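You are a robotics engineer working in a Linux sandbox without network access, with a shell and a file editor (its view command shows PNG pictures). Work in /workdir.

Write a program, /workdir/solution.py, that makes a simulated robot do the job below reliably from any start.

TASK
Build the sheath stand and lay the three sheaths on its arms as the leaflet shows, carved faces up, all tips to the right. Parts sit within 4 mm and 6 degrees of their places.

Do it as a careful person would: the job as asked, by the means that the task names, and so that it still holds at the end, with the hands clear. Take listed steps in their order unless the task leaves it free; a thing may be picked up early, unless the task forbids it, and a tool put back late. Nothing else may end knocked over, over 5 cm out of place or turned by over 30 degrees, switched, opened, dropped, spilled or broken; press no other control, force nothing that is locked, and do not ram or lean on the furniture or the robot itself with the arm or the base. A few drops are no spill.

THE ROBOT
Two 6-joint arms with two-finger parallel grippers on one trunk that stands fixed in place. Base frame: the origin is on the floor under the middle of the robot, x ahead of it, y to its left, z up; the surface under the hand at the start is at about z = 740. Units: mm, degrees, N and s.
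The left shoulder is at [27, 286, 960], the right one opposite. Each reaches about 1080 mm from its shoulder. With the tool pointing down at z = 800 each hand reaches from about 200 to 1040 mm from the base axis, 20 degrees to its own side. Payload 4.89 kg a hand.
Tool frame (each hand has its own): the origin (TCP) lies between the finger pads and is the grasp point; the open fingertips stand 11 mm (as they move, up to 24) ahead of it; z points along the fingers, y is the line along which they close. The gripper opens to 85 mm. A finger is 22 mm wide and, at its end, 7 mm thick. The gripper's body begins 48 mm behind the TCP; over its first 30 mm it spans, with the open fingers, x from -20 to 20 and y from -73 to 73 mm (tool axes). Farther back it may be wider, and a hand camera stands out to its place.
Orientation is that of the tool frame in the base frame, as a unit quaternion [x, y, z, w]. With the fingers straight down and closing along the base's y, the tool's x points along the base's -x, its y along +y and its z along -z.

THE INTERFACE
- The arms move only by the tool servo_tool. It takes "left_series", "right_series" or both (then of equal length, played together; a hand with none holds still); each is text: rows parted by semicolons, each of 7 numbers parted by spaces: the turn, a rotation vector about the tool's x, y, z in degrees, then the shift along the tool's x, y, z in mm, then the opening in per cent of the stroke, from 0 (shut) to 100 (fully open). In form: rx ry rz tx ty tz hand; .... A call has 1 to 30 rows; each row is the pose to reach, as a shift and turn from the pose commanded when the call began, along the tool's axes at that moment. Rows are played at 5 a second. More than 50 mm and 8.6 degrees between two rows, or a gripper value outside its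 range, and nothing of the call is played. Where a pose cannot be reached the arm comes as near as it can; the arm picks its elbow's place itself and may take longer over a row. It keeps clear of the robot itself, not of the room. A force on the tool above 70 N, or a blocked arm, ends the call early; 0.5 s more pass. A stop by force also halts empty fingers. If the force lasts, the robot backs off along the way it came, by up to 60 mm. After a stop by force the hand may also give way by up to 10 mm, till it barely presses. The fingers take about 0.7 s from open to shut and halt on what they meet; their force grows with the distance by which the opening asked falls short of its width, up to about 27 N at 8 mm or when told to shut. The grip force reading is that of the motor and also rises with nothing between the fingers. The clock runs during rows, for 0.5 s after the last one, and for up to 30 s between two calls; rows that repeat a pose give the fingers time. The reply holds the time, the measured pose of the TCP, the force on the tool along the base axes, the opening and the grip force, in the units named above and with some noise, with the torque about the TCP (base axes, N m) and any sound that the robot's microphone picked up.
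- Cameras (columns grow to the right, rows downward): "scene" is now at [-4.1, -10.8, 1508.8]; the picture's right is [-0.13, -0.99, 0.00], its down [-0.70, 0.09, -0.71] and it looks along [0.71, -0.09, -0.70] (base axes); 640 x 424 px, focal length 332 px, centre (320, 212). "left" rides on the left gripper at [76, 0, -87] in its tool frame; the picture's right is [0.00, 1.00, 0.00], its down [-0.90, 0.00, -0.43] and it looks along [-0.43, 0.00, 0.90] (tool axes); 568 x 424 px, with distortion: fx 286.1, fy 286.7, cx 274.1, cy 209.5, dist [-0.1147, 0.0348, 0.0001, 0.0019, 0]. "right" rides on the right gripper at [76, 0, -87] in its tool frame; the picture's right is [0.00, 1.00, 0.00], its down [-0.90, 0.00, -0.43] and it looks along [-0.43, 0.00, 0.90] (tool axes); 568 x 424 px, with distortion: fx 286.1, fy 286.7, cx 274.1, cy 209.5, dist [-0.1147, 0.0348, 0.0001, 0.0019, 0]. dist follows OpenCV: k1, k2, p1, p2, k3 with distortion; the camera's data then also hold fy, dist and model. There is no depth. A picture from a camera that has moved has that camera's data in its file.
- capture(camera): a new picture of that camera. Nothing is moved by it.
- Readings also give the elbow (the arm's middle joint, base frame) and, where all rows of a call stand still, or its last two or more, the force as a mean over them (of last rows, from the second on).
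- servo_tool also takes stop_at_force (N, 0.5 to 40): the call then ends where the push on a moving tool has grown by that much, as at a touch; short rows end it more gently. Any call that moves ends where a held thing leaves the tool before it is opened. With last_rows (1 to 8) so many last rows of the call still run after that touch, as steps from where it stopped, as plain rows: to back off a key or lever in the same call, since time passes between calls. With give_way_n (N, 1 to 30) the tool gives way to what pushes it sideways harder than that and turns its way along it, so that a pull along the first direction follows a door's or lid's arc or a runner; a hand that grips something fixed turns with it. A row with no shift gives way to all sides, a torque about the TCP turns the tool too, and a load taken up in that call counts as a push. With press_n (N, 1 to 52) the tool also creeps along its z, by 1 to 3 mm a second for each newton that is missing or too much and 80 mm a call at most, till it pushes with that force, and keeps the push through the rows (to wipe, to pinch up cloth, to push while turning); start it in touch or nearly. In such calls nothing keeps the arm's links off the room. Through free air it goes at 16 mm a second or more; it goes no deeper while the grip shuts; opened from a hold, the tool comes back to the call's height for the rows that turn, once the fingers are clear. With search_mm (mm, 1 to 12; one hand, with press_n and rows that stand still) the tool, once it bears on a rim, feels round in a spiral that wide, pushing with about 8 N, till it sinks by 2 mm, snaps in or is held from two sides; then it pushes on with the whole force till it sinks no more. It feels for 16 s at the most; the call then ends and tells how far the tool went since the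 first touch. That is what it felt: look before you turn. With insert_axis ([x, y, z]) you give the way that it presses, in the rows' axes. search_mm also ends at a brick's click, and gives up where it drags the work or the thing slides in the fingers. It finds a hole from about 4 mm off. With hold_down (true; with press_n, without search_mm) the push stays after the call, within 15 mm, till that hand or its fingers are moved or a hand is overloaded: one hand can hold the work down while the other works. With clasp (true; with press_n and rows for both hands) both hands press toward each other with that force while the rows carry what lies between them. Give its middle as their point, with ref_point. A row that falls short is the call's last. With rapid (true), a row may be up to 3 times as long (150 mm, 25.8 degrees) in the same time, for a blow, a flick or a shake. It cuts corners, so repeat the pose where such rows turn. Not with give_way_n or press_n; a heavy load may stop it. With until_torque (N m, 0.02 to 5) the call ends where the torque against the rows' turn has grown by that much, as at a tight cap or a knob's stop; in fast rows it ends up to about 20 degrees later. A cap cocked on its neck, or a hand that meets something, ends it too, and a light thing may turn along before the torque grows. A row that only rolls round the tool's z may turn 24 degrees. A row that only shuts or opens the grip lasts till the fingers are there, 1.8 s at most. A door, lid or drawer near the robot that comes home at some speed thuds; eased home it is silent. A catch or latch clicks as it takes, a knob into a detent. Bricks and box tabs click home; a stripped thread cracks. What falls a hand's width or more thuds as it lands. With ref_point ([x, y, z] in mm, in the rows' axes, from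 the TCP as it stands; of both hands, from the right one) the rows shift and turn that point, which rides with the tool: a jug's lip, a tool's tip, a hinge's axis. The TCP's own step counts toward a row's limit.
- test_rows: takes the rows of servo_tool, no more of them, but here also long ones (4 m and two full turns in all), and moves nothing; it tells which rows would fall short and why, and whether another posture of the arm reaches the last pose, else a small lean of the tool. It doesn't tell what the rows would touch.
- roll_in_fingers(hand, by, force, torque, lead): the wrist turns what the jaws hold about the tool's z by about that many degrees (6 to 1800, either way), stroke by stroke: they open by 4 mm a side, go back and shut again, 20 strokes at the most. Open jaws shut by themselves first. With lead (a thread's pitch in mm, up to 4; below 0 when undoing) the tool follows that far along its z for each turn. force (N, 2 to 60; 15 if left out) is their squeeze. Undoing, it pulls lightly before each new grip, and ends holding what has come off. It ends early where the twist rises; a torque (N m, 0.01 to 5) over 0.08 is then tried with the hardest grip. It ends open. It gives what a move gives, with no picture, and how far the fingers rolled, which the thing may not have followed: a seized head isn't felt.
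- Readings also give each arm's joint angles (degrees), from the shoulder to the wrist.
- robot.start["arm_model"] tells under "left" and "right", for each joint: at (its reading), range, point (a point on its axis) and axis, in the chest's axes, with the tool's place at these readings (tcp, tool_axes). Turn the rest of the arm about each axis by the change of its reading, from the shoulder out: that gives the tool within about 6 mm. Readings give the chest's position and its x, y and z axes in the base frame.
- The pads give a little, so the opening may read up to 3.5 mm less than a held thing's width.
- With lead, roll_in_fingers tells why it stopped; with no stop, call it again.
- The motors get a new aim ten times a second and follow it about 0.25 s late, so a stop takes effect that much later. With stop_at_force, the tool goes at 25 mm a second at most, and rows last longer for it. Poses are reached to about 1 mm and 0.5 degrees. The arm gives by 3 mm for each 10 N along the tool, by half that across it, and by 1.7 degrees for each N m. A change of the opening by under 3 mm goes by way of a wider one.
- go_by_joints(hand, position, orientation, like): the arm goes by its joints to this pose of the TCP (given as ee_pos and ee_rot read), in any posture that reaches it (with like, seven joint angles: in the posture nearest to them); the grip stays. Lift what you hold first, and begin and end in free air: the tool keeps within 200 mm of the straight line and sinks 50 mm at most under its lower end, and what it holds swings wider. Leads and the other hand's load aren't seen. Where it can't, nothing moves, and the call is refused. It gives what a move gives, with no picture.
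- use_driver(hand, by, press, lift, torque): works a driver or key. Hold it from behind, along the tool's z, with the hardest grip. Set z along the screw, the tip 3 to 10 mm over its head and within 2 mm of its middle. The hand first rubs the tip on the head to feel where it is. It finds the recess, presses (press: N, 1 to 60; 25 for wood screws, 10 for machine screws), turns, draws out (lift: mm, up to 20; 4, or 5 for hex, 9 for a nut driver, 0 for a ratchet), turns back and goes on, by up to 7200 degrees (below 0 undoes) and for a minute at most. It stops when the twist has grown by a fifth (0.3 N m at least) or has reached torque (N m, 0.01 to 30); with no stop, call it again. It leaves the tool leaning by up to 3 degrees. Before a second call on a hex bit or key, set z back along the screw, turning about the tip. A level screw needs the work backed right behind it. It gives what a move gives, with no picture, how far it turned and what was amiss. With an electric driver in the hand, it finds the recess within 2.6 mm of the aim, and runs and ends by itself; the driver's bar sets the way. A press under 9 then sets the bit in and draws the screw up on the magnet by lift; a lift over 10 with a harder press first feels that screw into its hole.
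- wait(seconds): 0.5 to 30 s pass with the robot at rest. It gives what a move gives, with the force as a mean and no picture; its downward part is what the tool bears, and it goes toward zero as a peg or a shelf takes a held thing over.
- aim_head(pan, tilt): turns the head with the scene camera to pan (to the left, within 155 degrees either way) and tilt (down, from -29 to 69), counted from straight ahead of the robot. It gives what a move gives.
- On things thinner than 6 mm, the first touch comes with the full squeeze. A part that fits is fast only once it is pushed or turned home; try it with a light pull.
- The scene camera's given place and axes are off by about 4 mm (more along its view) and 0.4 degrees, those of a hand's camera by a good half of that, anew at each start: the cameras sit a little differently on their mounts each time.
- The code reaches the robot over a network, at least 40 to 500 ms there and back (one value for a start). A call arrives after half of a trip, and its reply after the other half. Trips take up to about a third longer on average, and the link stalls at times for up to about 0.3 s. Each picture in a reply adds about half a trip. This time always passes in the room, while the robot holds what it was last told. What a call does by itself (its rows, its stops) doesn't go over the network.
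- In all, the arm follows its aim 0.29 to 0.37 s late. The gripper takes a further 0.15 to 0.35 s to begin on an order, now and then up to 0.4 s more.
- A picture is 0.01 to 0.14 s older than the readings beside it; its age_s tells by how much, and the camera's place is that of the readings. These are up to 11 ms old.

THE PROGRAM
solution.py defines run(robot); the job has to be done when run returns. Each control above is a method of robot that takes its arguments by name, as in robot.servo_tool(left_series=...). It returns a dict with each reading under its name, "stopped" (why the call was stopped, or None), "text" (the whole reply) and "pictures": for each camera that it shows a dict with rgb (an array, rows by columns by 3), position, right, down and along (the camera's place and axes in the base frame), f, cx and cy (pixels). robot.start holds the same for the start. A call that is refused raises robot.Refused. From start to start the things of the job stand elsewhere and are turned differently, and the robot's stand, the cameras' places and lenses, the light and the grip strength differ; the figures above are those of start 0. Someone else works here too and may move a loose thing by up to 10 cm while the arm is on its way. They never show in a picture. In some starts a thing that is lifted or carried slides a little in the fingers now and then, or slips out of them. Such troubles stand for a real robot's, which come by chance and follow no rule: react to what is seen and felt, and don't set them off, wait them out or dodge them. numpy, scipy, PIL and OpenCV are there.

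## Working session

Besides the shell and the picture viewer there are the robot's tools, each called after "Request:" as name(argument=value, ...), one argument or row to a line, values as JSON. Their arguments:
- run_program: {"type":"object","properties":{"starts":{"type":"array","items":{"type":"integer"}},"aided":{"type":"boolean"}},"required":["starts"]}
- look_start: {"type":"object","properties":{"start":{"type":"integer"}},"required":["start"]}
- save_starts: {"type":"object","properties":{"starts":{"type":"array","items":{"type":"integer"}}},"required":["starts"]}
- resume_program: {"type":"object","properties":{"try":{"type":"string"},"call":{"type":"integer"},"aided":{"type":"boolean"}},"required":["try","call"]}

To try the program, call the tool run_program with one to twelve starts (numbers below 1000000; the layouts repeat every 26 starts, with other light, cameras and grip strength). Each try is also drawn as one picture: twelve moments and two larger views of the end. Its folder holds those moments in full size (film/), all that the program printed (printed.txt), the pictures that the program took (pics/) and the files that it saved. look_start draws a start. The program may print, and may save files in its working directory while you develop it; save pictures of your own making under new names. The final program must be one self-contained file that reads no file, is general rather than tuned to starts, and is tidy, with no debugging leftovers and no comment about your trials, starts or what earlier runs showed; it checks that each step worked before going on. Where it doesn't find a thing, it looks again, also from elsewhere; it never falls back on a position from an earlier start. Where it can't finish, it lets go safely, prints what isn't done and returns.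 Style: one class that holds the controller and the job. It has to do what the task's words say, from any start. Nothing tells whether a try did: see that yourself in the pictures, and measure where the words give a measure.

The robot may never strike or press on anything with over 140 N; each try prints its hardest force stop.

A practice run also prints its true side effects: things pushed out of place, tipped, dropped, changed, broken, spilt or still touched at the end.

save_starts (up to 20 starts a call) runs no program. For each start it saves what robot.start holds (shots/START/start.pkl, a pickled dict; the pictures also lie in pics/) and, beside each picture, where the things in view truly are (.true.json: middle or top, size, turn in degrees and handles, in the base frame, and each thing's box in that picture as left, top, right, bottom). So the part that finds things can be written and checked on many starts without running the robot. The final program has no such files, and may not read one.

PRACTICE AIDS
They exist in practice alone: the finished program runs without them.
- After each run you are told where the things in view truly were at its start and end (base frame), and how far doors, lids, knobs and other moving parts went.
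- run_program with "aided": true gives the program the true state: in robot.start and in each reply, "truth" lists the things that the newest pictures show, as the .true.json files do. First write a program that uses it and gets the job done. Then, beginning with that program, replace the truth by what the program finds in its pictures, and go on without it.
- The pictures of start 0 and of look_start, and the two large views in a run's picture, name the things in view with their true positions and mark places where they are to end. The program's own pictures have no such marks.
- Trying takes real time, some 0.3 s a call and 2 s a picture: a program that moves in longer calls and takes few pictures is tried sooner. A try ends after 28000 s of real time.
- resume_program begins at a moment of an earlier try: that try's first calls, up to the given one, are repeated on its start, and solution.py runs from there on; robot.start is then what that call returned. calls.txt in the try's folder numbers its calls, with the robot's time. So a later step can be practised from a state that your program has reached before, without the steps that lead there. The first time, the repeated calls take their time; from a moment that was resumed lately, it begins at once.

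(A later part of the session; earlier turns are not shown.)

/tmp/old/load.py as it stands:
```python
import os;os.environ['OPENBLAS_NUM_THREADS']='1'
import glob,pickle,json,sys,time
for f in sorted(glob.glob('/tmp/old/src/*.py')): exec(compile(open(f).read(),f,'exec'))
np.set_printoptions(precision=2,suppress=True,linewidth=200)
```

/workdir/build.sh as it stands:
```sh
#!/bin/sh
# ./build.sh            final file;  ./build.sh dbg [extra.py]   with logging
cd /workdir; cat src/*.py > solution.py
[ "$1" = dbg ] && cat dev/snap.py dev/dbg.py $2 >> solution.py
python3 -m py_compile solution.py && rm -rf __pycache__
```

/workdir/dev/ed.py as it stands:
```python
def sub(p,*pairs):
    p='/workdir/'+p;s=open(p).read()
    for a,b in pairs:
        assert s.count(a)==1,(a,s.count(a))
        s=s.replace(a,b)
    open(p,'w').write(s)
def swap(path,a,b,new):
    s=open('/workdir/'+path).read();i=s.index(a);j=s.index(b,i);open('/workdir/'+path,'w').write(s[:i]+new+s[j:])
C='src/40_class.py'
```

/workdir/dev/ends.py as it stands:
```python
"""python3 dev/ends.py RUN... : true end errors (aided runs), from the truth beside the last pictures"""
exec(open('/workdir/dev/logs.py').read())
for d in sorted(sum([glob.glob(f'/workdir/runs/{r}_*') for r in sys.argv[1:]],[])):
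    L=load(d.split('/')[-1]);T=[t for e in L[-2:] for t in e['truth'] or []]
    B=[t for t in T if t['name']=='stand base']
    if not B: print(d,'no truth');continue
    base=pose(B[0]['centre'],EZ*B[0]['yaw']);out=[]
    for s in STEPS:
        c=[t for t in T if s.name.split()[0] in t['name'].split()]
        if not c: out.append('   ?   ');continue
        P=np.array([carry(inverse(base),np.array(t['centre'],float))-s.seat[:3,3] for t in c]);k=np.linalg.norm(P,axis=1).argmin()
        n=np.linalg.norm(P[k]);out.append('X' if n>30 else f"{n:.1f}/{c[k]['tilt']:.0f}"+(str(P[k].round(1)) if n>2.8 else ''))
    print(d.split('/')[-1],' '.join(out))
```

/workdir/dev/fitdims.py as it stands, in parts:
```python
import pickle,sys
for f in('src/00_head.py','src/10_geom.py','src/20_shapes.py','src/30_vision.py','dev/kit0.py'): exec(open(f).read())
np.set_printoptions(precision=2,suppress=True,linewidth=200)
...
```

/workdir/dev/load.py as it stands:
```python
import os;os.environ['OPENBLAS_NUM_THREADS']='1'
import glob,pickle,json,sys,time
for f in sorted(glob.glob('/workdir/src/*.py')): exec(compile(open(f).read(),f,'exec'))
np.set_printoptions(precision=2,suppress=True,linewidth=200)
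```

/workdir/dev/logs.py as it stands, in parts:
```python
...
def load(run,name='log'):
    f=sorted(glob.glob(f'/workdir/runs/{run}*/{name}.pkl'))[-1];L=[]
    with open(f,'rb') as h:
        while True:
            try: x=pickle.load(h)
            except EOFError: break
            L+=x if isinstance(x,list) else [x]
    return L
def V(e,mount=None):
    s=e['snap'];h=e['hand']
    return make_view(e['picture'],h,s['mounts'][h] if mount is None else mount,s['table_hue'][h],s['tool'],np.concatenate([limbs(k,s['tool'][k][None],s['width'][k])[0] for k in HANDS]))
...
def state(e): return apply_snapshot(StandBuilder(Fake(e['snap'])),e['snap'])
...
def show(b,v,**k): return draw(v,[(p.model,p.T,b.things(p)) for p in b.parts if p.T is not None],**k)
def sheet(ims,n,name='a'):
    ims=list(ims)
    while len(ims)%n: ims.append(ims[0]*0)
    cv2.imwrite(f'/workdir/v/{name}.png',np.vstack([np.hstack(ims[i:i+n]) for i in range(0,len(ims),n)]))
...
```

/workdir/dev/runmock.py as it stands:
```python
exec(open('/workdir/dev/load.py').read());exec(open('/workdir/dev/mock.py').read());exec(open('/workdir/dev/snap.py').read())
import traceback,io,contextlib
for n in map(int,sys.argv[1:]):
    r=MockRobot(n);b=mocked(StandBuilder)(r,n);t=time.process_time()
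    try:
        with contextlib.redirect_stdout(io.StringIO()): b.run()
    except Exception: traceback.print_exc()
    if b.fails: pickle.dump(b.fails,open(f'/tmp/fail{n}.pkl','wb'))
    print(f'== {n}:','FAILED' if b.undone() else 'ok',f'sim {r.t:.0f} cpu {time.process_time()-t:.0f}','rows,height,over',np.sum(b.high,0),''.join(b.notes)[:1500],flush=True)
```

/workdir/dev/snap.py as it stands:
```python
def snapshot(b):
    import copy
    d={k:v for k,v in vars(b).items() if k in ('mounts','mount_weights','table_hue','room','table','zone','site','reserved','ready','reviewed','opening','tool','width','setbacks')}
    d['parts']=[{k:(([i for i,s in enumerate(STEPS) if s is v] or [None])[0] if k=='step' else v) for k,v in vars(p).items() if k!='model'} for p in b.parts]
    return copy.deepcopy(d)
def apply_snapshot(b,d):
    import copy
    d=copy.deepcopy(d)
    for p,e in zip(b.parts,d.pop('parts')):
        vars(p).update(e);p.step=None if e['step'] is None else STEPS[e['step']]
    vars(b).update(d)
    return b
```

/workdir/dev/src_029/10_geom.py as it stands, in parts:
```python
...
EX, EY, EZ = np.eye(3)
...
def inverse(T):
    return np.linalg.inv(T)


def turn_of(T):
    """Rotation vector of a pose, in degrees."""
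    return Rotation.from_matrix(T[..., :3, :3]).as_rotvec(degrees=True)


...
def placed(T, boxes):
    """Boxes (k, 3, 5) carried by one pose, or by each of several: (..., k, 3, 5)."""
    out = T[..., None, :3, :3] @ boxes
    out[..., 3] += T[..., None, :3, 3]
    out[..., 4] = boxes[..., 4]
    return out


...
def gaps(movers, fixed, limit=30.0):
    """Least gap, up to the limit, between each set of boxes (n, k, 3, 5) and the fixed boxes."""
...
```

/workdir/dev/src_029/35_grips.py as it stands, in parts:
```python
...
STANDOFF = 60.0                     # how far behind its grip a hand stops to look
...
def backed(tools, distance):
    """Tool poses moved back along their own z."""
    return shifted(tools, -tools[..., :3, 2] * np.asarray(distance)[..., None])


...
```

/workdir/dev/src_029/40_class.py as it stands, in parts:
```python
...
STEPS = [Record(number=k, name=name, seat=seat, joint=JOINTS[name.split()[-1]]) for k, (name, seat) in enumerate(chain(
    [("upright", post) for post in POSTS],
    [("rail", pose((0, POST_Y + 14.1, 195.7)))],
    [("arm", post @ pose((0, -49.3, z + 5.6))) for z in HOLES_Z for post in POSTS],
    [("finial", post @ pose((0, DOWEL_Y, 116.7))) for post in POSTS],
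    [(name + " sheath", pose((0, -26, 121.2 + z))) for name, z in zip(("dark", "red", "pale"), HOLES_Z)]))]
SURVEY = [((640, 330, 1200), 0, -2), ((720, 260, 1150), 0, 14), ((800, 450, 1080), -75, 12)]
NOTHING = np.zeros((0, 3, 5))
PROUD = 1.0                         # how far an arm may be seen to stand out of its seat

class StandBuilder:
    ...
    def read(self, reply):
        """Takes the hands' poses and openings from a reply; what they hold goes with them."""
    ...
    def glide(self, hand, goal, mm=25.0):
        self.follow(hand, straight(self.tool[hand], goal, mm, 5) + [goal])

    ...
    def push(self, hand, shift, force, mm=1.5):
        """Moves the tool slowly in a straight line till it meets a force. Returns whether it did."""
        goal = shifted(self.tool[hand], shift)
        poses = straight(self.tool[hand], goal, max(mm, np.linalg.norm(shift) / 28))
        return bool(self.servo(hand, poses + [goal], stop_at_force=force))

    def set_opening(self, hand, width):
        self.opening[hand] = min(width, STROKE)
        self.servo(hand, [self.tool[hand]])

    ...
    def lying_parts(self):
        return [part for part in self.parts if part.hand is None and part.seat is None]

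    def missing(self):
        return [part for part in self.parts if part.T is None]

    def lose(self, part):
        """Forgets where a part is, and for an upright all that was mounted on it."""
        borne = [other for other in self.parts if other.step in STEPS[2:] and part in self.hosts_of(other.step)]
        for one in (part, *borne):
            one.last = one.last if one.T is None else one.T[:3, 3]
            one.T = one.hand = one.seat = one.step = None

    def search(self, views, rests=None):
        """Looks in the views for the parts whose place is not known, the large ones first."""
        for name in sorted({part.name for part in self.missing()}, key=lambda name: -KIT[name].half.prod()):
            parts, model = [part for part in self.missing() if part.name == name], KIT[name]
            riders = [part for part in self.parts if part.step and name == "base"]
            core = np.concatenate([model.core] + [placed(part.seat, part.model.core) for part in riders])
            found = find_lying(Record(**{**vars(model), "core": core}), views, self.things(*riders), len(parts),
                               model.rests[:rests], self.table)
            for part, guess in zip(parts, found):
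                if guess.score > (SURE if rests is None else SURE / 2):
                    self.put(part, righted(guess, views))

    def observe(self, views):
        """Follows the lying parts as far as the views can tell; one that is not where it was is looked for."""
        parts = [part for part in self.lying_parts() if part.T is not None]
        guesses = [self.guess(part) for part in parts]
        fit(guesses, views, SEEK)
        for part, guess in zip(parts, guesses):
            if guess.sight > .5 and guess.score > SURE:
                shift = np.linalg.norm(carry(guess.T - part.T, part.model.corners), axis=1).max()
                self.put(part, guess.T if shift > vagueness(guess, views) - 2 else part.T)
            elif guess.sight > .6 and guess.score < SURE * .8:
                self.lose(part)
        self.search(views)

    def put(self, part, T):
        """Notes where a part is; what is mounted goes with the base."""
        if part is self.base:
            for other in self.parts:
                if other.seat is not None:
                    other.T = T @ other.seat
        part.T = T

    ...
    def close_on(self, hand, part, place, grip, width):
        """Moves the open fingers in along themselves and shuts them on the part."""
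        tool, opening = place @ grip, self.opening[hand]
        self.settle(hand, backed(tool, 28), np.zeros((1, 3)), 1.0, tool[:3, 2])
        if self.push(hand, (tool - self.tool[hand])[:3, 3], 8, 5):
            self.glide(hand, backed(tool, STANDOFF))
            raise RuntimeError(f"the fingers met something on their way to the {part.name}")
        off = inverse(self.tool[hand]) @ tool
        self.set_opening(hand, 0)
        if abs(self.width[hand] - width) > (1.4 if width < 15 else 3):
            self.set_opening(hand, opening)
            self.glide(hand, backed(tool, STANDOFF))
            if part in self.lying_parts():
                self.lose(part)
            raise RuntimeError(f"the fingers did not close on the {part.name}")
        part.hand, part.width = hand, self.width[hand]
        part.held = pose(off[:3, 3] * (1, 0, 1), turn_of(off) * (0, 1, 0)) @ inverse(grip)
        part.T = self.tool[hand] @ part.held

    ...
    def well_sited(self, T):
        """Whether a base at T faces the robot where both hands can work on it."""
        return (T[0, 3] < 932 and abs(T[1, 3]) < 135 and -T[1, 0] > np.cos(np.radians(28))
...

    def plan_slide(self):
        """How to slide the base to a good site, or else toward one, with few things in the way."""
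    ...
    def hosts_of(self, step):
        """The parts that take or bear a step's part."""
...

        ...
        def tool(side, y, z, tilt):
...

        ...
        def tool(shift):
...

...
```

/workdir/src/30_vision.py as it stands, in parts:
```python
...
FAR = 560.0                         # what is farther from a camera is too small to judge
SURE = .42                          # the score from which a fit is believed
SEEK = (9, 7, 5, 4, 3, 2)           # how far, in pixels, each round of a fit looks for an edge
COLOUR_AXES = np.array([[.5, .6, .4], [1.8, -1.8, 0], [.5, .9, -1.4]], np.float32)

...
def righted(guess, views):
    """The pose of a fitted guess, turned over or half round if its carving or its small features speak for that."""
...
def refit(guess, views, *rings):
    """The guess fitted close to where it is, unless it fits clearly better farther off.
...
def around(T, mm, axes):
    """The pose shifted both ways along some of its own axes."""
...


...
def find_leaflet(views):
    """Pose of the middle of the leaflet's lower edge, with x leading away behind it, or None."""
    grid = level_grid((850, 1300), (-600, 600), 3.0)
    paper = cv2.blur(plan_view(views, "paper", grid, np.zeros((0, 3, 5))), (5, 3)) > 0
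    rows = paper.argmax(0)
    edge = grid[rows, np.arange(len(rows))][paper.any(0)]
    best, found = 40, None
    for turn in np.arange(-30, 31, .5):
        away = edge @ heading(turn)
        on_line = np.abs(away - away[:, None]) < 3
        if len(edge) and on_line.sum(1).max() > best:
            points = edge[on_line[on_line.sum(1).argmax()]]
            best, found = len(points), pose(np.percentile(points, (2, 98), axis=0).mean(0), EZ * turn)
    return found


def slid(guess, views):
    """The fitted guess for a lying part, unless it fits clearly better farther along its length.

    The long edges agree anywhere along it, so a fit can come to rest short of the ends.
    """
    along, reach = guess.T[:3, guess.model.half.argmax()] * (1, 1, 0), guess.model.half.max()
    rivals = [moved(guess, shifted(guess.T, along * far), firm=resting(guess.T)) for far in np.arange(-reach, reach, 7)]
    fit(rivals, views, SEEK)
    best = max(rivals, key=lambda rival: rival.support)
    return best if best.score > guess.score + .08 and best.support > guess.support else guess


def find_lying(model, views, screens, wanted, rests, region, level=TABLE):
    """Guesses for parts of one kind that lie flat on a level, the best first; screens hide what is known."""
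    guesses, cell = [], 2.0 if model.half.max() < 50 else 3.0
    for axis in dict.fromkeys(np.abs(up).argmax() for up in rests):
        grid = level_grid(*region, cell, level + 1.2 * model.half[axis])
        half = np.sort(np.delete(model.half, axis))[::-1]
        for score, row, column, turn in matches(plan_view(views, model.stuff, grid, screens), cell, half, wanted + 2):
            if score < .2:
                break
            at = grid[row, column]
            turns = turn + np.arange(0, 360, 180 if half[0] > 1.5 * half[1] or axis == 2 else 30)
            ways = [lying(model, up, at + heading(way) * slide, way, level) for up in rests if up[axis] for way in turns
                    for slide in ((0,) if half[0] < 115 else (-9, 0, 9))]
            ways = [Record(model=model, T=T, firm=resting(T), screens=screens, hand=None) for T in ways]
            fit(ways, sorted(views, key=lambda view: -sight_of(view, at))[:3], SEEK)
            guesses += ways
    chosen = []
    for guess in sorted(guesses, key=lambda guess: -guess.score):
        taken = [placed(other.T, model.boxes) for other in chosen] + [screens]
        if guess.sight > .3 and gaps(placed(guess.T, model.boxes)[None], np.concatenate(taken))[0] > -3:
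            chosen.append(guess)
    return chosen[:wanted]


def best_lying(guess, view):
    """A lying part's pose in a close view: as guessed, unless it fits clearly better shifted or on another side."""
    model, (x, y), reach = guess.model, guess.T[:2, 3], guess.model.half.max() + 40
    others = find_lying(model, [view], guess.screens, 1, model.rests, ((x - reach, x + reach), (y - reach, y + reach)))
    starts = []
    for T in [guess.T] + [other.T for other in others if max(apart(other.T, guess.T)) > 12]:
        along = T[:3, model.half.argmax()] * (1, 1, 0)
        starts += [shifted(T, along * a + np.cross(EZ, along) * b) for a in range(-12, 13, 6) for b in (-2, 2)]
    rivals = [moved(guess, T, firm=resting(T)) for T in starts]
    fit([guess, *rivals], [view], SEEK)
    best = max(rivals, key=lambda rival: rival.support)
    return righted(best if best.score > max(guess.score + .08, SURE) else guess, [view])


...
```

```bash
cd /workdir; export OPENBLAS_NUM_THREADS=1; grep -n "def gaps" -A28 src/10_geom.py; cat > t2.py <<'E'
exec(open('/workdir/dev/ed.py').read())
sub('src/30_vision.py',
('''    along, reach = guess.T[:3, guess.model.half.argmax()] * (1, 1, 0), guess.model.half.max()
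    rivals''','''    if guess.score > CLEAR:
        return guess
    along, reach = guess.T[:3, guess.model.half.argmax()] * (1, 1, 0), guess.model.half.max()
    rivals'''),
('''SURE = .42                          # the score from which a fit is believed
''','''SURE = .42                          # the score from which a fit is believed
CLEAR = .72                         # the score from which no better fit is sought
'''),
('''        taken = [placed(other.T, model.boxes) for other in chosen] + [screens]
        if guess.sight > .3 and gaps(placed(guess.T, model.boxes)[None], np.concatenate(taken))[0] > -3:
''','''        plain = guess.score > CLEAR and guess.sight > .6
        taken = [placed(other.T, model.boxes) for other in chosen] + [NOTHING if plain else screens]
        if guess.sight > .3 and gaps(placed(guess.T, model.boxes)[None], np.concatenate(taken))[0] > -3:
'''),
('''    return righted(best if best.score > max(guess.score + .08, SURE) else guess, [view])
''','''    return righted(slid(best if best.score > max(guess.score + .08, SURE) else guess, [view]), [view])
'''))
sub(C,
('''NOTHING = np.zeros((0, 3, 5))
''',''),
('''                    self.put(part, righted(guess, views))
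''','''                    self.put(part, righted(slid(guess, views) if rests is None else guess, views))
'''),
('''        for part, guess in zip(parts, guesses):
            if guess.sight > .5 and guess.score > SURE:
''','''        for part, guess in zip(parts, guesses):
            guess = slid(guess, views) if guess.sight > .5 and guess.score > SURE * .8 else guess
            if guess.sight > .5 and guess.score > SURE:
'''),
('''        if self.push(hand, (tool - self.tool[hand])[:3, 3], 8, 5):
            self.glide(hand, backed(tool, STANDOFF))
            raise RuntimeError(f"the fingers met something on their way to the {part.name}")
        off = inverse(self.tool[hand]) @ tool
        self.set_opening(hand, 0)
        if abs(self.width[hand] - width) > (1.4 if width < 15 else 3):
            self.set_opening(hand, opening)
            self.glide(hand, backed(tool, STANDOFF))
            if part in self.lying_parts():
                self.lose(part)
            raise RuntimeError(f"the fingers did not close on the {part.name}")
''','''        blocked = self.push(hand, (tool - self.tool[hand])[:3, 3], 8, 5)
        off = inverse(self.tool[hand]) @ tool
        self.set_opening(hand, opening if blocked else 0)
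        if blocked or abs(self.width[hand] - width) > (1.4 if width < 15 else 3):
            self.set_opening(hand, opening)
            self.glide(hand, backed(tool, STANDOFF))
            if part in self.lying_parts():
                self.lose(part)
            raise RuntimeError(f"the fingers did not {'get round' if blocked else 'close on'} the {part.name}")
'''))
sub('src/30_vision.py',('"paper", grid, np.zeros((0, 3, 5)))','"paper", grid, NOTHING)'))
E
python3 t2.py; cat src/00_head.py; sed -n 1,30p src/10_geom.py; grep -n "zeros((0" src/*.py; cat runs/029_start196/*.txt | grep -i leaflet | head
```

```text
110:def gaps(movers, fixed, limit=30.0):
111-    """Least gap, up to the limit, between each set of boxes (n, k, 3, 5) and the fixed boxes."""
112-    result = np.full(len(movers), float(limit))
113-    if not len(fixed) or not len(movers):
114-        return result
115-    flat = movers.reshape(-1, 3, 5)
116-    extents = [(np.abs(b[:, :, :3]) @ b[:, :, 4:])[..., 0] for b in (flat, fixed)]
117-    near = np.ones((len(flat), len(fixed)), bool)
118-    for k in range(3):
119-        near &= (np.abs(flat[:, k, 3, None] - fixed[:, k, 3])
120-                 < extents[0][:, k, None] + extents[1][:, k] + limit)
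121-    i, j = np.nonzero(near)
122-    for s in range(0, len(i), 20000):
123-        ii, jj = i[s:s + 20000], j[s:s + 20000]
124-        np.minimum.at(result, ii // movers.shape[1], separation(flat[ii], fixed[jj]))
125-    return result
126-
127-
128-def hidden(points, eye, boxes, grow=0.0):
129-    """Which points have a box between themselves and the eye."""
130-    if not len(boxes) or not len(points):
131-        return np.zeros(len(points), bool)
132-    axes, half = boxes[:, :, :3], np.maximum(boxes[:, None, :, 4] + grow, 0.1)
133-    start = (eye - boxes[:, None, :, 3]) @ axes
134-    ray = (points - eye) @ axes
135-    ray = np.where(np.abs(ray) < 1e-9, 1e-9, ray)
136-    one, two = (-half - start) / ray, (half - start) / ray
137-    enter, leave = np.minimum(one, two).max(2), np.maximum(one, two).min(2)
138-    return ((enter < leave) & (enter < 1) & (enter > 0)).any(0)
"""Builds the sheath stand of the leaflet and lays the three sheaths on it.

Every part has a model of edges and boxes. The edges are fitted to the pictures of the hand cameras, which gives
the pose of a part on the table, in the fingers and on the stand; the boxes serve to plan grips and free ways.
One hand brings each part to its seat while the other one watches, and each step is inspected before the next.
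Lengths are in mm, angles in degrees and forces in N; poses are 4x4 matrices in the robot's base frame.
"""
from contextlib import suppress
from functools import lru_cache
from itertools import chain, islice, product
from types import SimpleNamespace as Record

import cv2
import numpy as np
from scipy import ndimage
from scipy.linalg import block_diag
from scipy.sparse.csgraph import dijkstra
from scipy.spatial.transform import Rotation

HANDS = ("left", "right")
OTHER = {"left": "right", "right": "left"}
TABLE = 740.0


# ---------------------------------------------------------------- poses and boxes

EX, EY, EZ = np.eye(3)


def unit(v):
    v = np.asarray(v, float)
    return v / np.maximum(np.linalg.norm(v, axis=-1, keepdims=True), 1e-9)


def pose(shift=(0, 0, 0), turn=(0, 0, 0)):
    """4x4 pose from a shift and a rotation vector in degrees (or a 3x3 matrix)."""
    T = np.eye(4)
    turn = np.asarray(turn, float)
    T[:3, :3] = turn if turn.ndim == 2 else cv2.Rodrigues(np.radians(turn))[0]
    T[:3, 3] = shift
    return T


def inverse(T):
    return np.linalg.inv(T)


def turn_of(T):
    """Rotation vector of a pose, in degrees."""
    return Rotation.from_matrix(T[..., :3, :3]).as_rotvec(degrees=True)


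survey [23s c16 v8 cpu28] missing [] mounts [ 2.93 -0.6  -0.26  0.04 -0.16 -0.02] [ 1.37  0.29 -3.38  0.    0.16  0.17] leaflet [1113.64   57.04  875.88]
```

```bash
cd /workdir; export OPENBLAS_NUM_THREADS=1; cat > t2.py <<'E'
exec(open('/workdir/dev/ed.py').read())
sub('src/10_geom.py',('EX, EY, EZ = np.eye(3)\n','EX, EY, EZ = np.eye(3)\nNOTHING = np.zeros((0, 3, 5))       # an empty set of boxes\n'))
sub(C,('''        self.set_opening(hand, opening if blocked else 0)
''','''        if not blocked:
            self.set_opening(hand, 0)
'''))
E
python3 t2.py; cat > t.py <<'E'
exec(open('/workdir/dev/logs.py').read())
L=load('029_start196')
for k in (0,1,8,9,10,11,12,13,14,20,45,60): print(k,[(t['centre'],t['yaw']) for t in L[k]['truth'] if 'leaflet' in t['name'] or 'base' in t['name']])
b=state(L[8]);v=V(L[8])
for p in b.parts:
    if p.name=='upright': print(p.T[:3,3],best_lying(b.guess(p),v)[:3,3])
b=state(L[14]);views=[V(L[k]) for k in (11,12,13,14)];print([p.name for p in b.missing()]);t=time.time();b.observe(views);print(time.time()-t,b.base.T[:3,3],turn_of(b.base.T),[p.name for p in b.missing()])
T=b.base.T
b=state(L[49]);b.lens=views[0];b.base.T=T
print(b.well_sited(T));pl=b.plan_slide();print(pl.move,pl.hand,pl.poses[-1][:3,3])
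E
python3 t.py; ./build.sh && time python3 dev/runmock.py 3 100 104
```

```text
0 [([886.0, 7.0, 754.0], -93.0)]
1 [([886.0, 7.0, 754.0], -93.0)]
8 [([886.0, 7.0, 754.0], -93.0), ([1135.0, 63.0, 873.0], -82.0)]
9 [([925.0, 5.0, 754.0], -123.0), ([1151.0, 61.0, 873.0], -83.0)]
10 [([925.0, 5.0, 754.0], -123.0), ([1151.0, 61.0, 873.0], -83.0)]
11 [([925.0, 5.0, 754.0], -123.0), ([1151.0, 61.0, 873.0], -83.0)]
12 [([925.0, 5.0, 754.0], -123.0), ([1151.0, 61.0, 873.0], -83.0)]
13 [([925.0, 5.0, 754.0], -123.0), ([1151.0, 61.0, 873.0], -83.0)]
14 [([925.0, 5.0, 754.0], -123.0), ([1151.0, 61.0, 873.0], -83.0)]
20 [([925.0, 5.0, 754.0], -123.0)]
45 [([925.0, 5.0, 754.0], -123.0), ([1151.0, 61.0, 873.0], -83.0)]
60 [([926.0, 4.0, 754.0], -123.0)]
[754.06 335.33 750.01] [754.31 335.33 750.02]
[779.92 227.7  750.01] [728.94 225.95 750.02]
['base']
2.169442653656006 [925.47   5.05 754.  ] [   0.02    0.   -122.65] []
False
[-20.47  14.95  32.65] left [905.  20. 754.]
== 3: ok sim 573 cpu 19 rows,height,over [  400.   43542.23    75.  ]  bas:l(slid 920,60,-80 by 19 tilt 20) upr:l upr:l>r rai:l arm:l arm:r arm:l arm:r arm:l arm:l>r fin:l fin:l dar:r-22>l40 red:r-22>l40 pal:r-23>l30
== 100: ok sim 605 cpu 26 rows,height,over [  464.   52321.32    76.  ]  fin:l(down 848,465) bas:l(slid 860,40,-90 by 121 tilt 20) upr:l~>r upr:l>r rai:l arm:l arm:r arm:l arm:r arm:r arm:r fin:l fin:r dar:r9>l-40 red:r-22>l40 pal:r-22>l30
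== 104: ok sim 710 cpu 33 rows,height,over [  536.   53437.04    68.  ]  arm:l(down 605,-72) arm:r(down 630,-322) arm:r(down 655,-147) arm:r(down 755,-372) bas:r(slid 860,-120,-90 by 93 tilt 0) upr:l>r upr:l>r~ rai:l>r arm:r arm:r arm:r arm:r arm:l arm:r>l fin:r fin:l dar:r-23>l30 red:r10~>l-40 pal:r-23>l40
real	1m19.050s
user	1m16.595s
sys	0m1.409s
```

```bash
cd /workdir; ./build.sh dbg
```

```text
(no output)
```

Request:
run_program(
  starts=[196,199,204,205],
  aided=true,
)

```text
start 196: the program ran to its end; ended at 738 s after 403 calls; force stops 0; side effects: none; picture: runs/030_start196/film.png
truly, at the start (base frame, mm): stand base middle [886.0, 7.0, 754.0], turned -93.0 degrees; stand upright middle [780.0, 228.0, 750.0], turned 96.0 degrees; brass finial middle [918.0, 398.0, 755.0], turned 94.0 degrees; stand arm middle [666.0, 118.0, 751.0], turned -88.0 degrees; stand arm middle [749.0, 52.0, 751.0], turned 79.0 degrees; stand arm middle [656.0, 43.0, 751.0], turned -143.0 degrees; stand upright middle [753.0, 336.0, 750.0], turned 92.0 degrees; brass finial middle [986.0, 317.0, 755.0], turned 148.0 degrees; stand arm middle [679.0, -27.0, 751.0], turned -89.0 degrees; stand arm middle [719.0, -80.0, 751.0], turned -50.0 degrees; stand arm middle [830.0, -154.0, 751.0], turned -78.0 degrees; stand rail middle [704.0, 464.0, 753.0], turned -27.0 degrees; dark finished sheath middle [813.0, -444.0, 750.0], turned -167.0 degrees; red finished sheath middle [781.0, -216.0, 750.0], turned -176.0 degrees; pale finished sheath middle [871.0, -319.0, 750.0], turned 7.0 degrees
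truly, at the end (base frame, mm): stand base middle [887.0, 7.0, 754.0], turned -94.0 degrees; stand upright middle [920.0, 80.0, 861.0], turned -94.0 degrees; brass finial middle [907.0, 80.0, 977.0], turned 88.0 degrees; stand arm middle [871.0, 83.0, 873.0], turned -93.0 degrees; stand arm middle [861.0, -67.0, 928.0], turned -94.0 degrees; stand arm middle [869.0, 83.0, 818.0], turned -93.0 degrees; stand upright middle [910.0, -70.0, 861.0], turned -93.0 degrees; brass finial middle [898.0, -70.0, 978.0], turned 130.0 degrees; stand arm middle [861.0, -67.0, 873.0], turned -94.0 degrees; stand arm middle [862.0, -67.0, 818.0], turned -93.0 degrees; stand arm middle [871.0, 83.0, 928.0], turned -94.0 degrees; stand rail middle [929.0, 4.0, 950.0], turned -94.0 degrees; dark finished sheath middle [860.0, 8.0, 828.0], turned -94.0 degrees; red finished sheath middle [862.0, 7.0, 884.0], turned -94.0 degrees; pale finished sheath middle [861.0, 9.0, 939.0], turned -94.0 degrees
The stand is built and the sheaths lie on it.

start 199: the program ran to its end; ended at 924 s after 534 calls; force stops 0; side effects: none; picture: runs/030_start199/film.png
truly, at the start (base frame, mm): stand base middle [868.0, -108.0, 754.0], turned -85.0 degrees; stand upright middle [811.0, 93.0, 750.0], turned 89.0 degrees; brass finial middle [837.0, 348.0, 755.0], turned 128.0 degrees; stand arm middle [651.0, 12.0, 751.0], turned 79.0 degrees; stand arm middle [685.0, -39.0, 751.0], turned -87.0 degrees; stand arm middle [680.0, -83.0, 751.0], turned -83.0 degrees; stand upright middle [766.0, 192.0, 750.0], turned 89.0 degrees; brass finial middle [664.0, 372.0, 755.0], turned -162.0 degrees; stand arm middle [646.0, -136.0, 751.0], turned -84.0 degrees; stand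 arm middle [661.0, -198.0, 751.0], turned -90.0 degrees; stand arm middle [668.0, -250.0, 751.0], turned -90.0 degrees; stand rail middle [839.0, 286.0, 753.0], turned -5.0 degrees; dark finished sheath middle [801.0, -535.0, 750.0], turned -4.0 degrees; red finished sheath middle [774.0, -324.0, 750.0], turned 179.0 degrees; pale finished sheath middle [750.0, -417.0, 750.0], turned -174.0 degrees
truly, at the end (base frame, mm): stand base middle [874.0, -107.0, 754.0], turned -85.0 degrees; stand upright middle [896.0, -30.0, 861.0], turned -85.0 degrees; brass finial middle [896.0, -180.0, 978.0], turned 72.0 degrees; stand arm middle [860.0, -183.0, 928.0], turned -85.0 degrees; stand arm middle [847.0, -33.0, 818.0], turned -87.0 degrees; stand arm middle [860.0, -183.0, 818.0], turned -85.0 degrees; stand upright middle [908.0, -179.0, 861.0], turned -85.0 degrees; brass finial middle [884.0, -31.0, 978.0], turned -154.0 degrees; stand arm middle [848.0, -34.0, 873.0], turned -85.0 degrees; stand arm middle [848.0, -35.0, 928.0], turned -84.0 degrees; stand arm middle [860.0, -184.0, 873.0], turned -84.0 degrees; stand rail middle [916.0, -103.0, 950.0], turned -85.0 degrees; dark finished sheath middle [848.0, -109.0, 829.0], turned -86.0 degrees; red finished sheath middle [849.0, -109.0, 884.0], turned -86.0 degrees; pale finished sheath middle [849.0, -109.0, 939.0], turned -85.0 degrees
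Setback: the upright is not seen where it should be
Setback: the upright is not seen where it should be
The stand is built and the sheaths lie on it.

start 204: the program ran to its end; ended at 831 s after 469 calls; force stops 0; side effects: none; picture: runs/030_start204/film.png
truly, at the start (base frame, mm): stand base middle [894.0, -1.0, 754.0], turned 155.0 degrees; stand upright middle [826.0, 201.0, 750.0], turned 83.0 degrees; brass finial middle [971.0, 155.0, 755.0], turned 169.0 degrees; stand arm middle [636.0, 170.0, 751.0], turned -131.0 degrees; stand arm middle [682.0, 54.0, 751.0], turned -96.0 degrees; stand arm middle [687.0, 20.0, 751.0], turned -87.0 degrees; stand upright middle [729.0, 323.0, 750.0], turned 86.0 degrees; brass finial middle [708.0, 108.0, 755.0], turned -178.0 degrees; stand arm middle [685.0, -21.0, 751.0], turned -94.0 degrees; stand arm middle [657.0, -73.0, 751.0], turned 80.0 degrees; stand arm middle [653.0, -186.0, 751.0], turned 131.0 degrees; stand rail middle [932.0, 418.0, 753.0], turned -128.0 degrees; dark finished sheath middle [942.0, -390.0, 750.0], turned -174.0 degrees; red finished sheath middle [863.0, -219.0, 750.0], turned 9.0 degrees; pale finished sheath middle [798.0, -304.0, 750.0], turned 178.0 degrees
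truly, at the end (base frame, mm): stand base middle [889.0, -18.0, 754.0], turned -91.0 degrees; stand upright middle [919.0, 56.0, 861.0], turned -92.0 degrees; brass finial middle [904.0, -94.0, 978.0], turned 163.0 degrees; stand arm middle [870.0, 57.0, 818.0], turned -91.0 degrees; stand arm middle [870.0, 57.0, 928.0], turned -91.0 degrees; stand arm middle [867.0, -93.0, 928.0], turned -92.0 degrees; stand upright middle [916.0, -94.0, 861.0], turned -91.0 degrees; brass finial middle [906.0, 56.0, 978.0], turned -177.0 degrees; stand arm middle [870.0, 57.0, 873.0], turned -91.0 degrees; stand arm middle [867.0, -92.0, 873.0], turned -92.0 degrees; stand arm middle [867.0, -93.0, 818.0], turned -91.0 degrees; stand rail middle [931.0, -19.0, 950.0], turned 89.0 degrees; dark finished sheath middle [864.0, -19.0, 829.0], turned -90.0 degrees; red finished sheath middle [864.0, -16.0, 884.0], turned -91.0 degrees; pale finished sheath middle [864.0, -18.0, 939.0], turned -91.0 degrees
Setback: the upright slipped out of the fingers
Setback: the upright slipped out of the fingers
The stand is built and the sheaths lie on it.

start 205: the program ran to its end; ended at 732 s after 390 calls; force stops 0; side effects: none; picture: runs/030_start205/film.png
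truly, at the start (base frame, mm): stand base middle [833.0, 3.0, 754.0], turned -81.0 degrees; stand upright middle [722.0, 209.0, 750.0], turned 87.0 degrees; brass finial middle [961.0, -68.0, 755.0], turned -8.0 degrees; stand arm middle [644.0, 138.0, 751.0], turned -86.0 degrees; stand arm middle [677.0, 96.0, 751.0], turned -89.0 degrees; stand arm middle [662.0, 42.0, 751.0], turned -77.0 degrees; stand upright middle [733.0, 334.0, 750.0], turned 76.0 degrees; brass finial middle [912.0, 266.0, 755.0], turned 128.0 degrees; stand arm middle [660.0, -30.0, 751.0], turned -80.0 degrees; stand arm middle [680.0, -74.0, 751.0], turned -98.0 degrees; stand arm middle [670.0, -129.0, 751.0], turned -104.0 degrees; stand rail middle [818.0, 466.0, 753.0], turned -35.0 degrees; dark finished sheath middle [787.0, -452.0, 750.0], turned 4.0 degrees; red finished sheath middle [868.0, -226.0, 750.0], turned -168.0 degrees; pale finished sheath middle [846.0, -355.0, 750.0], turned 6.0 degrees
truly, at the end (base frame, mm): stand base middle [833.0, 3.0, 754.0], turned -80.0 degrees; stand upright middle [848.0, 81.0, 861.0], turned -80.0 degrees; brass finial middle [861.0, -69.0, 978.0], turned 157.0 degrees; stand arm middle [800.0, 72.0, 873.0], turned -80.0 degrees; stand arm middle [826.0, -75.0, 818.0], turned -79.0 degrees; stand arm middle [800.0, 73.0, 818.0], turned -80.0 degrees; stand upright middle [873.0, -67.0, 861.0], turned -79.0 degrees; brass finial middle [836.0, 79.0, 978.0], turned 136.0 degrees; stand arm middle [826.0, -76.0, 928.0], turned -79.0 degrees; stand arm middle [800.0, 73.0, 928.0], turned -80.0 degrees; stand arm middle [825.0, -75.0, 873.0], turned -80.0 degrees; stand rail middle [874.0, 10.0, 950.0], turned 100.0 degrees; dark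 finished sheath middle [807.0, -2.0, 829.0], turned -81.0 degrees; red finished sheath middle [807.0, -2.0, 884.0], turned -81.0 degrees; pale finished sheath middle [807.0, -2.0, 939.0], turned -81.0 degrees
The stand is built and the sheaths lie on it.
```

```bash
cd /workdir; export OPENBLAS_NUM_THREADS=1; python3 dev/ends.py 030; grep -n "!!!" runs/030_*/dbg.txt | cut -c1-250; sed -n 1,50p runs/030_start199/dbg.txt | cut -c1-200
```

```text
030_start196 0.2/0 0.4/0 0.3/0 2.6/3 2.3/2 1.6/2 1.8/2 1.6/2 1.8/2 1.6/0 1.1/0 1.4/2 2.2/2 0.8/2
030_start199 0.7/0 0.5/0 0.5/0 2.1/2 1.8/2 2.4/2 1.8/2 2.5/2 1.8/2 0.7/0 0.6/0 0.8/2 1.2/2 1.2/2
030_start204 0.9/0 0.6/0 0.4/0 1.9/2 1.8/2 1.9/2 1.8/2 1.9/2 1.8/2 0.8/0 0.9/0 1.9/2 2.0/2 1.4/2
030_start205 0.9/0 1.2/0 0.6/0 1.9/2 1.9/2 2.2/2 1.7/2 1.9/2 2.4/2 0.8/0 1.2/0 1.0/2 1.0/2 1.0/2
runs/030_start199/dbg.txt:78:!!! [260s c143 v42 cpu43] the upright is not seen where it should be ['advance', 'mount', 'mount', 'bring', 'align', 'align'] 0.46/0.5 0.59/0.4 0.84/0.4
runs/030_start199/dbg.txt:81:!!! [271s c149 v44 cpu47] the upright is not seen where it should be ['advance', 'mount', 'mount', 'bring', 'align', 'align'] 0.49/0.3 0.55/0.4 0.50/0.4 0.50/0.5 0.60/0.6 0.52/0.6
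runs/030_start204/dbg.txt:13:!!! [91s c36 v11 cpu28] the upright slipped out of the fingers ['advance', 'mount', 'mount', 'fetch', 'pick', 'lift', 'follow', 'servo'] 0.56/1.0 0.56/1.0 0.55/1.0 0.55/1.0 0.55/1.0
runs/030_start204/dbg.txt:36:!!! [166s c76 v23 cpu37] the upright slipped out of the fingers ['advance', 'mount', 'mount', 'fetch', 'hand_over', 'travel', 'follow', 'servo'] 0.82/1.0 0.85/0.5
     face 1.0
     face 1.0
survey [23s c16 v8 cpu25] missing [] mounts [-0.76  0.93  2.21 -0.18 -0.    0.14] [ 0.17 -0.95  2.85  0.08 -0.19 -0.13] leaflet [1112.64  -29.44  875.88]
MOUNT upright [-75.  28. 107.] [23s c16 v8 cpu25]
  close left upright [50s c18 v9 cpu26] grip [-14.16   0.   -24.85] [ 0.94  0.   -0.34] [0. 1. 0.] 0.88/0.6 0.86/0.7 0.77/0.6 0.77/1.0
        truth-mine [-0.23  0.05  0.  ] tilt 90
     width 54.0 want 54 F [-0.6, 0.5, 0.1]
     hold True 0.67 moved [0.06 0.03 0.09] [-0.   -0.02  0.14]
   align [70s c28 v11 cpu28] 0.68/0.6 0.78/0.8 part [ 1.61 -0.98 35.15] [0.2  0.23 0.04]
        truth-mine [ 0.48  0.26 -0.16] tilt 0
     push 23.3 went 22.5  F [0.5, -1.1, 2.2]
     hold True 0.74 moved [-0.23  0.04  0.1 ] [-0.04 -0.36  0.09]
   align [76s c32 v13 cpu28] 0.74/0.6 0.74/0.8 part [-1.35 -0.65  0.74] [ 0.03 -0.78  0.28]
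        truth-mine [ 0.23  0.32 -0.75] tilt 1
   inspect [81s c36 v15 cpu28] 0.80/0.6
      upright True [-0.21 -0.43  0.01] [ 0.06 -0.03  0.32]
        truth-mine [-0.02  0.41 -0.02] tilt 0 true off seat [-0.87 -0.28  0.  ] dyaw 0.0
MOUNT upright [ 75.  28. 107.] [81s c36 v15 cpu28]
  close left upright [87s c38 v16 cpu30] grip [ 11.6   0.  -15. ] [-1.  0. -0.] [ 0. -1.  0.] 0.84/1.0 0.80/0.4
        truth-mine [-0.16 -0.23 -0.01] tilt 90
     width 53.9 want 54 F [0.5, 1.2, 1.6]
     hold True 0.78 moved [-0.25 -0.11  0.14] [-0.04  0.01 -0.03]
  close right upright [113s c50 v18 cpu30] grip [  0.   -11.58  49.21] [ 0.    0.94 -0.34] [-1.  0.  0.] 0.79/0.7
        truth-mine [0.73 0.07 0.41] tilt 101
     width 19.9 want 20 F [-0.2, 0.5, 0.8]
     hold True 0.66 moved [-0.08  0.4   0.02] [ 0.49 -0.12 -0.02]
   align [133s c60 v20 cpu31] 0.75/0.6 0.83/0.7 part [-0.63 -1.3  37.07] [ 0.49 -0.38  0.  ]
        truth-mine [-0.16  0.49 -0.07] tilt 0
     push 23.6 went 22.8  F [1.1, -0.5, 4.3]
     hold True 0.77 moved [-0.02 -0.44 -0.28] [-0.16  0.05  0.01]
   align [143s c67 v22 cpu32] 0.77/0.6 0.82/0.6 part [-0.37 -0.85  0.09] [-0.1   0.04  0.02]
        truth-mine [ 0.45 -0.23 -0.1 ] tilt 0
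   inspect [148s c71 v24 cpu32] 0.71/0.8
      upright True [-0.47 -0.89 -0.01] [-0.01  0.07 -0.02]
        truth-mine [ 0.49 -0.27  0.  ] tilt 0 true off seat [-0.31 -0.4   0.  ] dyaw 0.0
MOUNT rail [  0.   42.1 195.7] [148s c71 v24 cpu32]
  close left rail [155s c74 v25 cpu33] grip [15.14  0.   12.7 ] [-0.77  0.   -0.64] [ 0. -1.  0.] 0.55/1.0 0.55/1.0 0.55/1.0 0.55/1.0 0.55/1.0
        truth-mine [-0.23  0.07 -0.  ] tilt 0
     width 12.1 want 12 F [0.8, 0.3, 0.7]
     hold True 0.60 moved [ 0.56 -0.03  0.17] [-0.   -0.09 -0.04]
   align [175s c83 v27 cpu35] 0.60/0.5 0.69/0.9 0.64/0.9 part [ 1.34  2.19 40.4 ] [  0.03  -0.18 180.  ]
        truth-mine [ 0.12 -0.13 -0.13] tilt 0
     push 29.5 went 9.1 STOP F [0.4, -0.3, 1.0]
     hold True 0.62 moved [-0.7  -0.03  0.08] [-0.01  3.43 -0.06]
   align [182s c89 v29 cpu36] 0.63/0.5 0.72/0.8 0.63/0.9 part [-0.77  1.05 20.29] [ -6.63   0.26 179.66]
        truth-mine [-0.53  0.33 -0.  ] tilt 4
     hold True 0.63 moved [ 0.87 -0.01 -0.14] [ 0.01  0.14 -0.01]
   align [185s c92 v31 cpu36] 0.62/0.5 0.73/0.8 0.64/0.9 part [-1.54 -0.32 24.  ] [ -6.19   0.07 179.65]
        truth-mine [ 0.01  0.23 -0.72] tilt 4
     push 30.0 went 15.7 STOP F [-1.2, 0.0, -0.1]
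```

```bash
cd /workdir; export OPENBLAS_NUM_THREADS=1; sed -n 50,125p runs/030_start199/dbg.txt | cut -c1-200
```

```text
     push 30.0 went 15.7 STOP F [-1.2, 0.0, -0.1]
     push 5.5 went 0.4 STOP F [-1.7, -0.2, 1.0]
     rocked [-0.5   0.86 17.26] 5 STOP
     hold True 0.68 moved [-0.64 -0.03 -0.27] [-0.04 -0.15 -0.02]
   align [201s c105 v33 cpu37] 0.70/0.5 0.73/0.8 0.53/0.8 part [ 2.13 -2.6  18.64] [  -0.62   15.48 -178.49]
        truth-mine [-0.07  0.09  0.56] tilt 8
     push 19.5 went 6.1 STOP F [-0.1, -0.2, 0.2]
     push 5.5 went 1.8 STOP F [0.3, 1.0, 1.0]
     rocked [ 0.58 -0.63 13.19] 10 None
     push 13.9 went 1.0 STOP F [0.7, -0.1, 1.2]
     hold True 0.67 moved [ 0.71 -0.04  0.07] [-0.03 -0.83 -0.05]
   align [222s c120 v35 cpu38] 0.70/0.6 0.74/0.8 0.66/0.8 part [-0.84 -1.62 13.4 ] [  0.72  -0.86 179.77]
        truth-mine [0.36 0.04 0.83] tilt 0
     push 14.5 went 1.6 STOP F [-0.5, -0.5, 0.5]
     push 5.5 went 4.5  F [0.0, -0.5, 2.5]
     rocked [-0.61 -0.69  5.2 ] 15 None
     push 6.3 went 4.5  F [0.0, -0.2, 3.0]
     hold True 0.65 moved [-0.06  0.   -0.07] [-0.03 -0.21  0.01]
   align [236s c129 v37 cpu38] 0.67/0.5 0.72/0.7 0.60/0.9 part [-0.57  0.39  0.54] [  0.09  -0.15 179.76]
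        truth-mine [-0.33  0.23  0.66] tilt 0
   inspect [240s c133 v39 cpu39] 0.67/1.0
      rail True [ 0.26 -0.13 -0.74  0.26 -0.1  -0.76] [-0.88  0.02 -0.46]
        truth-mine [-0.72 -0.1   1.08] tilt 0 true off seat [-0.41 -0.91  0.3 ] dyaw 0.0
MOUNT arm [-75.  -21.3  65.6] [240s c133 v39 cpu39]
  close right arm [243s c135 v40 cpu41] grip [  0.   -28.16  16.83] [ 0.    0.34 -0.94] [-1.  0.  0.] 0.24/0.5 0.21/0.5 0.22/0.5 0.23/0.5 0.23/0.5 0.26/0.5
        truth-mine [ 0.39 -0.05 -0.5 ] tilt 0
     width 9.8 want 10 F [0.7, 0.2, 0.0]
     hold True 0.61 moved [-0.07  0.99 -0.  ] [ 0.01 -0.02  0.06]
!!! [260s c143 v42 cpu43] the upright is not seen where it should be ['advance', 'mount', 'mount', 'bring', 'align', 'align'] 0.46/0.5 0.59/0.4 0.84/0.4
MOUNT arm [-75.  -21.3  65.6] [265s c145 v42 cpu43]
     hold True 0.67 moved [-0.03 -0.04  0.3 ] [-0.59 -0.01 -0.05]
!!! [271s c149 v44 cpu47] the upright is not seen where it should be ['advance', 'mount', 'mount', 'bring', 'align', 'align'] 0.49/0.3 0.55/0.4 0.50/0.4 0.50/0.5 0.60/0.6 0.52/0.6
SET DOWN arm [278s c151 v44 cpu47]
     push 85.4 went 65.5 STOP F [-0.4, 0.2, 0.1]
   LOST arm [290s c155 v44 cpu48] 0.49/0.3 0.55/0.4 0.50/0.4 0.50/0.5 0.60/0.6 0.52/0.6
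   inspect [306s c167 v50 cpu66] 0.70/0.8
      upright True [ 0.28  0.55 -0.  ] [-0.02 -0.07  0.57]
        truth-mine [-0.7  -0.07  0.01] tilt 0 true off seat [ 0.12 -0.37  0.  ] dyaw 0.0
      upright True [ 0.24  1.33 -0.02] [ 0.13 -0.01  0.3 ]
        truth-mine [-1.28  0.42  0.01] tilt 0 true off seat [-0.4 -1.4  0. ] dyaw 0.0
MOUNT arm [-75.  -21.3  65.6] [306s c167 v50 cpu66]
  close right arm [327s c169 v51 cpu67] grip [  0.   -22.91  16.77] [ 0.    0.5  -0.87] [-1.  0.  0.] 0.83/0.4 0.75/1.0 0.73/1.0 0.75/1.0 0.82/0.6 0.77/0.9
        truth-mine [ 1.28  0.48 -0.5 ] tilt 0
     width 9.9 want 10 F [-0.2, -0.2, 0.5]
     hold True 0.68 moved [0.01 0.07 0.47] [ 0.63 -0.02  0.11]
   align [344s c178 v53 cpu69] 0.68/0.8 0.69/0.6 part [  3.08 -35.02   2.13] [ 1.   -0.09  0.64]
        truth-mine [-0.83  0.53  0.41] tilt 0
     push 24.4 went 3.9 STOP F [1.0, 0.0, 0.2]
     hold True 0.66 moved [-0.02  0.12  0.14] [-0.45 -0.    0.01]
   align [350s c184 v55 cpu69] 0.68/0.8 0.67/0.6 part [ -0.14 -24.77  -1.1 ] [-0.83  0.12  0.33]
        truth-mine [-0.3   0.56 -0.33] tilt 1
     push 25.4 went 23.9  F [-1.1, -0.9, -0.1]
     hold True 0.66 moved [0.02 0.17 0.11] [-0.05 -0.01  0.03]
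   align [360s c191 v57 cpu69] 0.66/0.7 0.64/0.5 part [-0.9   0.48  0.05] [ 0.1   0.19 -0.72]
        truth-mine [-0.4   0.34  0.28] tilt 0
   inspect [364s c195 v59 cpu70] 0.69/0.8
      arm True [-0.64  0.86 -0.26] [ 3.03 -1.06 -0.64]
        truth-mine [-0.22 -0.   -0.11] tilt 2 true off seat [-0.7  -0.47 -1.6 ] dyaw -1.0
MOUNT arm [ 75.  -21.3  65.6] [364s c195 v59 cpu70]
  close right arm [370s c198 v60 cpu70] grip [  0.   -22.91  16.76] [ 0.    0.5  -0.87] [-1.  0.  0.] 0.67/0.6 0.67/0.6 0.67/0.6 0.67/0.6 0.67/0.6
        truth-mine [ 1.41  0.31 -0.5 ] tilt 0
     width 9.8 want 10 F [0.1, 0.0, 0.1]
     hold True 0.71 moved [-0.03  0.72  0.21] [ 0.29 -0.01  0.02]
   align [390s c209 v62 cpu71] 0.71/0.8 0.60/0.6 part [ -0.79 -35.92  -1.62] [ 0.23  0.48 -0.06]
        truth-mine [ 0.79  0.48 -0.9 ] tilt 1
     push 25.3 went 8.2 STOP F [-0.2, 0.3, 0.1]
     hold True 0.73 moved [-0.    0.35 -0.08] [-0.15 -0.02 -0.02]
   align [400s c217 v64 cpu72] 0.73/0.8 0.63/0.5 part [ -0.37 -24.17   0.16] [-0.49 -0.35 -0.78]
        truth-mine [ 0.63  0.09 -0.78] tilt 0
     push 26.6 went 19.9 STOP F [0.3, 0.7, -1.7]
     hold True 0.69 moved [0.01 0.34 0.09] [-0.03 -0.   -0.02]
   align [409s c223 v66 cpu72] 0.69/0.8 0.62/0.5 part [  2.47 -25.79   0.59] [0.1  0.02 1.2 ]
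        truth-mine [-0.52  0.26 -0.21] tilt 0
     push 24.5 went 5.5 STOP F [0.6, -0.4, -0.5]
     hold True 0.71 moved [-0.02 -0.4   0.3 ] [-0.1  -0.01  0.01]
   align [414s c229 v68 cpu72] 0.71/0.8 0.58/0.5 part [ -0.08 -27.09   1.15] [-0.07  0.05  0.7 ]
```

```bash
cd /workdir; export OPENBLAS_NUM_THREADS=1; cat > t.py <<'E'
exec(open('/workdir/dev/logs.py').read())
L=load('030_start199');ims=[]
for k in range(36,45): print(k,L[k]['hand'],[(t['name'][6:],t['centre'],t['yaw'],t['tilt']) for t in L[k]['truth'] if 'upright' in t['name'] or 'base' in t['name']],[p.T[:3,3] for p in state(L[k]).parts[:3]])
b=state(L[41]);views=[V(L[k]) for k in (40,41)]
step=STEPS[3];host=b.hosts_of(step)[0]
g=refit(b.guess(host),views,around(host.T,2.5,(EX,EY)));print(g.score,g.sight,g.T[:3,3],host.T[:3,3])
sheet([show(b,v,scale=1.5) for v in views],2)
E
python3 t.py
```

```text
36 right [('base', [874.0, -107.0, 754.0], -85.0, 0), ('upright', [894.0, -29.0, 861.0], -85.0, 1), ('upright', [907.0, -179.0, 861.0], -85.0, 0)] [array([ 868.06, -107.77,  754.  ]), array([ 906.57, -178.31,  860.98]), array([894.46, -29.19, 861.1 ])]
37 left [('base', [874.0, -107.0, 754.0], -85.0, 0), ('upright', [895.0, -30.0, 861.0], -85.0, 0), ('upright', [907.0, -179.0, 861.0], -85.0, 0)] [array([ 868.06, -107.77,  754.  ]), array([ 905.87, -178.89,  861.04]), array([892.64, -30.15, 861.09])]
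38 right [('base', [874.0, -107.0, 754.0], -85.0, 0), ('upright', [895.0, -30.0, 861.0], -85.0, 0), ('upright', [907.0, -179.0, 861.0], -85.0, 0)] [array([ 868.06, -107.77,  754.  ]), array([ 905.87, -178.89,  861.04]), array([892.64, -30.15, 861.09])]
39 right [('base', [874.0, -107.0, 754.0], -85.0, 0), ('upright', [895.0, -30.0, 861.0], -85.0, 0), ('upright', [907.0, -179.0, 861.0], -85.0, 0)] [array([ 868.06, -107.77,  754.  ]), array([ 907.54, -179.34,  860.95]), array([895.5 , -29.43, 861.02])]
40 left [('base', [874.0, -107.0, 754.0], -85.0, 0), ('upright', [895.0, -30.0, 861.0], -85.0, 0), ('upright', [907.0, -179.0, 861.0], -85.0, 0)] [array([ 868.06, -107.77,  754.  ]), array([ 907.54, -179.34,  860.95]), array([895.5 , -29.43, 861.02])]
41 right [('base', [874.0, -107.0, 754.0], -85.0, 0), ('upright', [895.0, -30.0, 861.0], -85.0, 0), ('upright', [907.0, -179.0, 861.0], -85.0, 0)] [array([ 868.06, -107.77,  754.  ]), array([ 907.54, -179.34,  860.95]), array([895.5 , -29.43, 861.02])]
42 left [('base', [874.0, -107.0, 754.0], -85.0, 0), ('upright', [895.0, -30.0, 861.0], -85.0, 0), ('upright', [907.0, -179.0, 861.0], -85.0, 0)] [array([ 868.06, -107.77,  754.  ]), array([ 902.42, -180.06,  861.01]), array([889.4 , -30.63, 861.01])]
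43 right [('base', [874.0, -107.0, 754.0], -85.0, 0), ('upright', [895.0, -30.0, 861.0], -85.0, 0), ('upright', [907.0, -179.0, 861.0], -85.0, 0)] [array([ 868.06, -107.77,  754.  ]), array([ 902.42, -180.06,  861.01]), array([889.4 , -30.63, 861.01])]
44 left [('base', [874.0, -107.0, 754.0], -85.0, 0), ('upright', [895.0, -30.0, 861.0], -85.0, 0), ('upright', [907.0, -179.0, 861.0], -85.0, 0)] [array([ 868.06, -107.77,  754.  ]), array([ 902.42, -180.06,  861.01]), array([889.4 , -30.63, 861.01])]
0.5637357036971054 0.6854918380807388 [895.6  -29.71 861.05] [895.5  -29.43 861.02]
```

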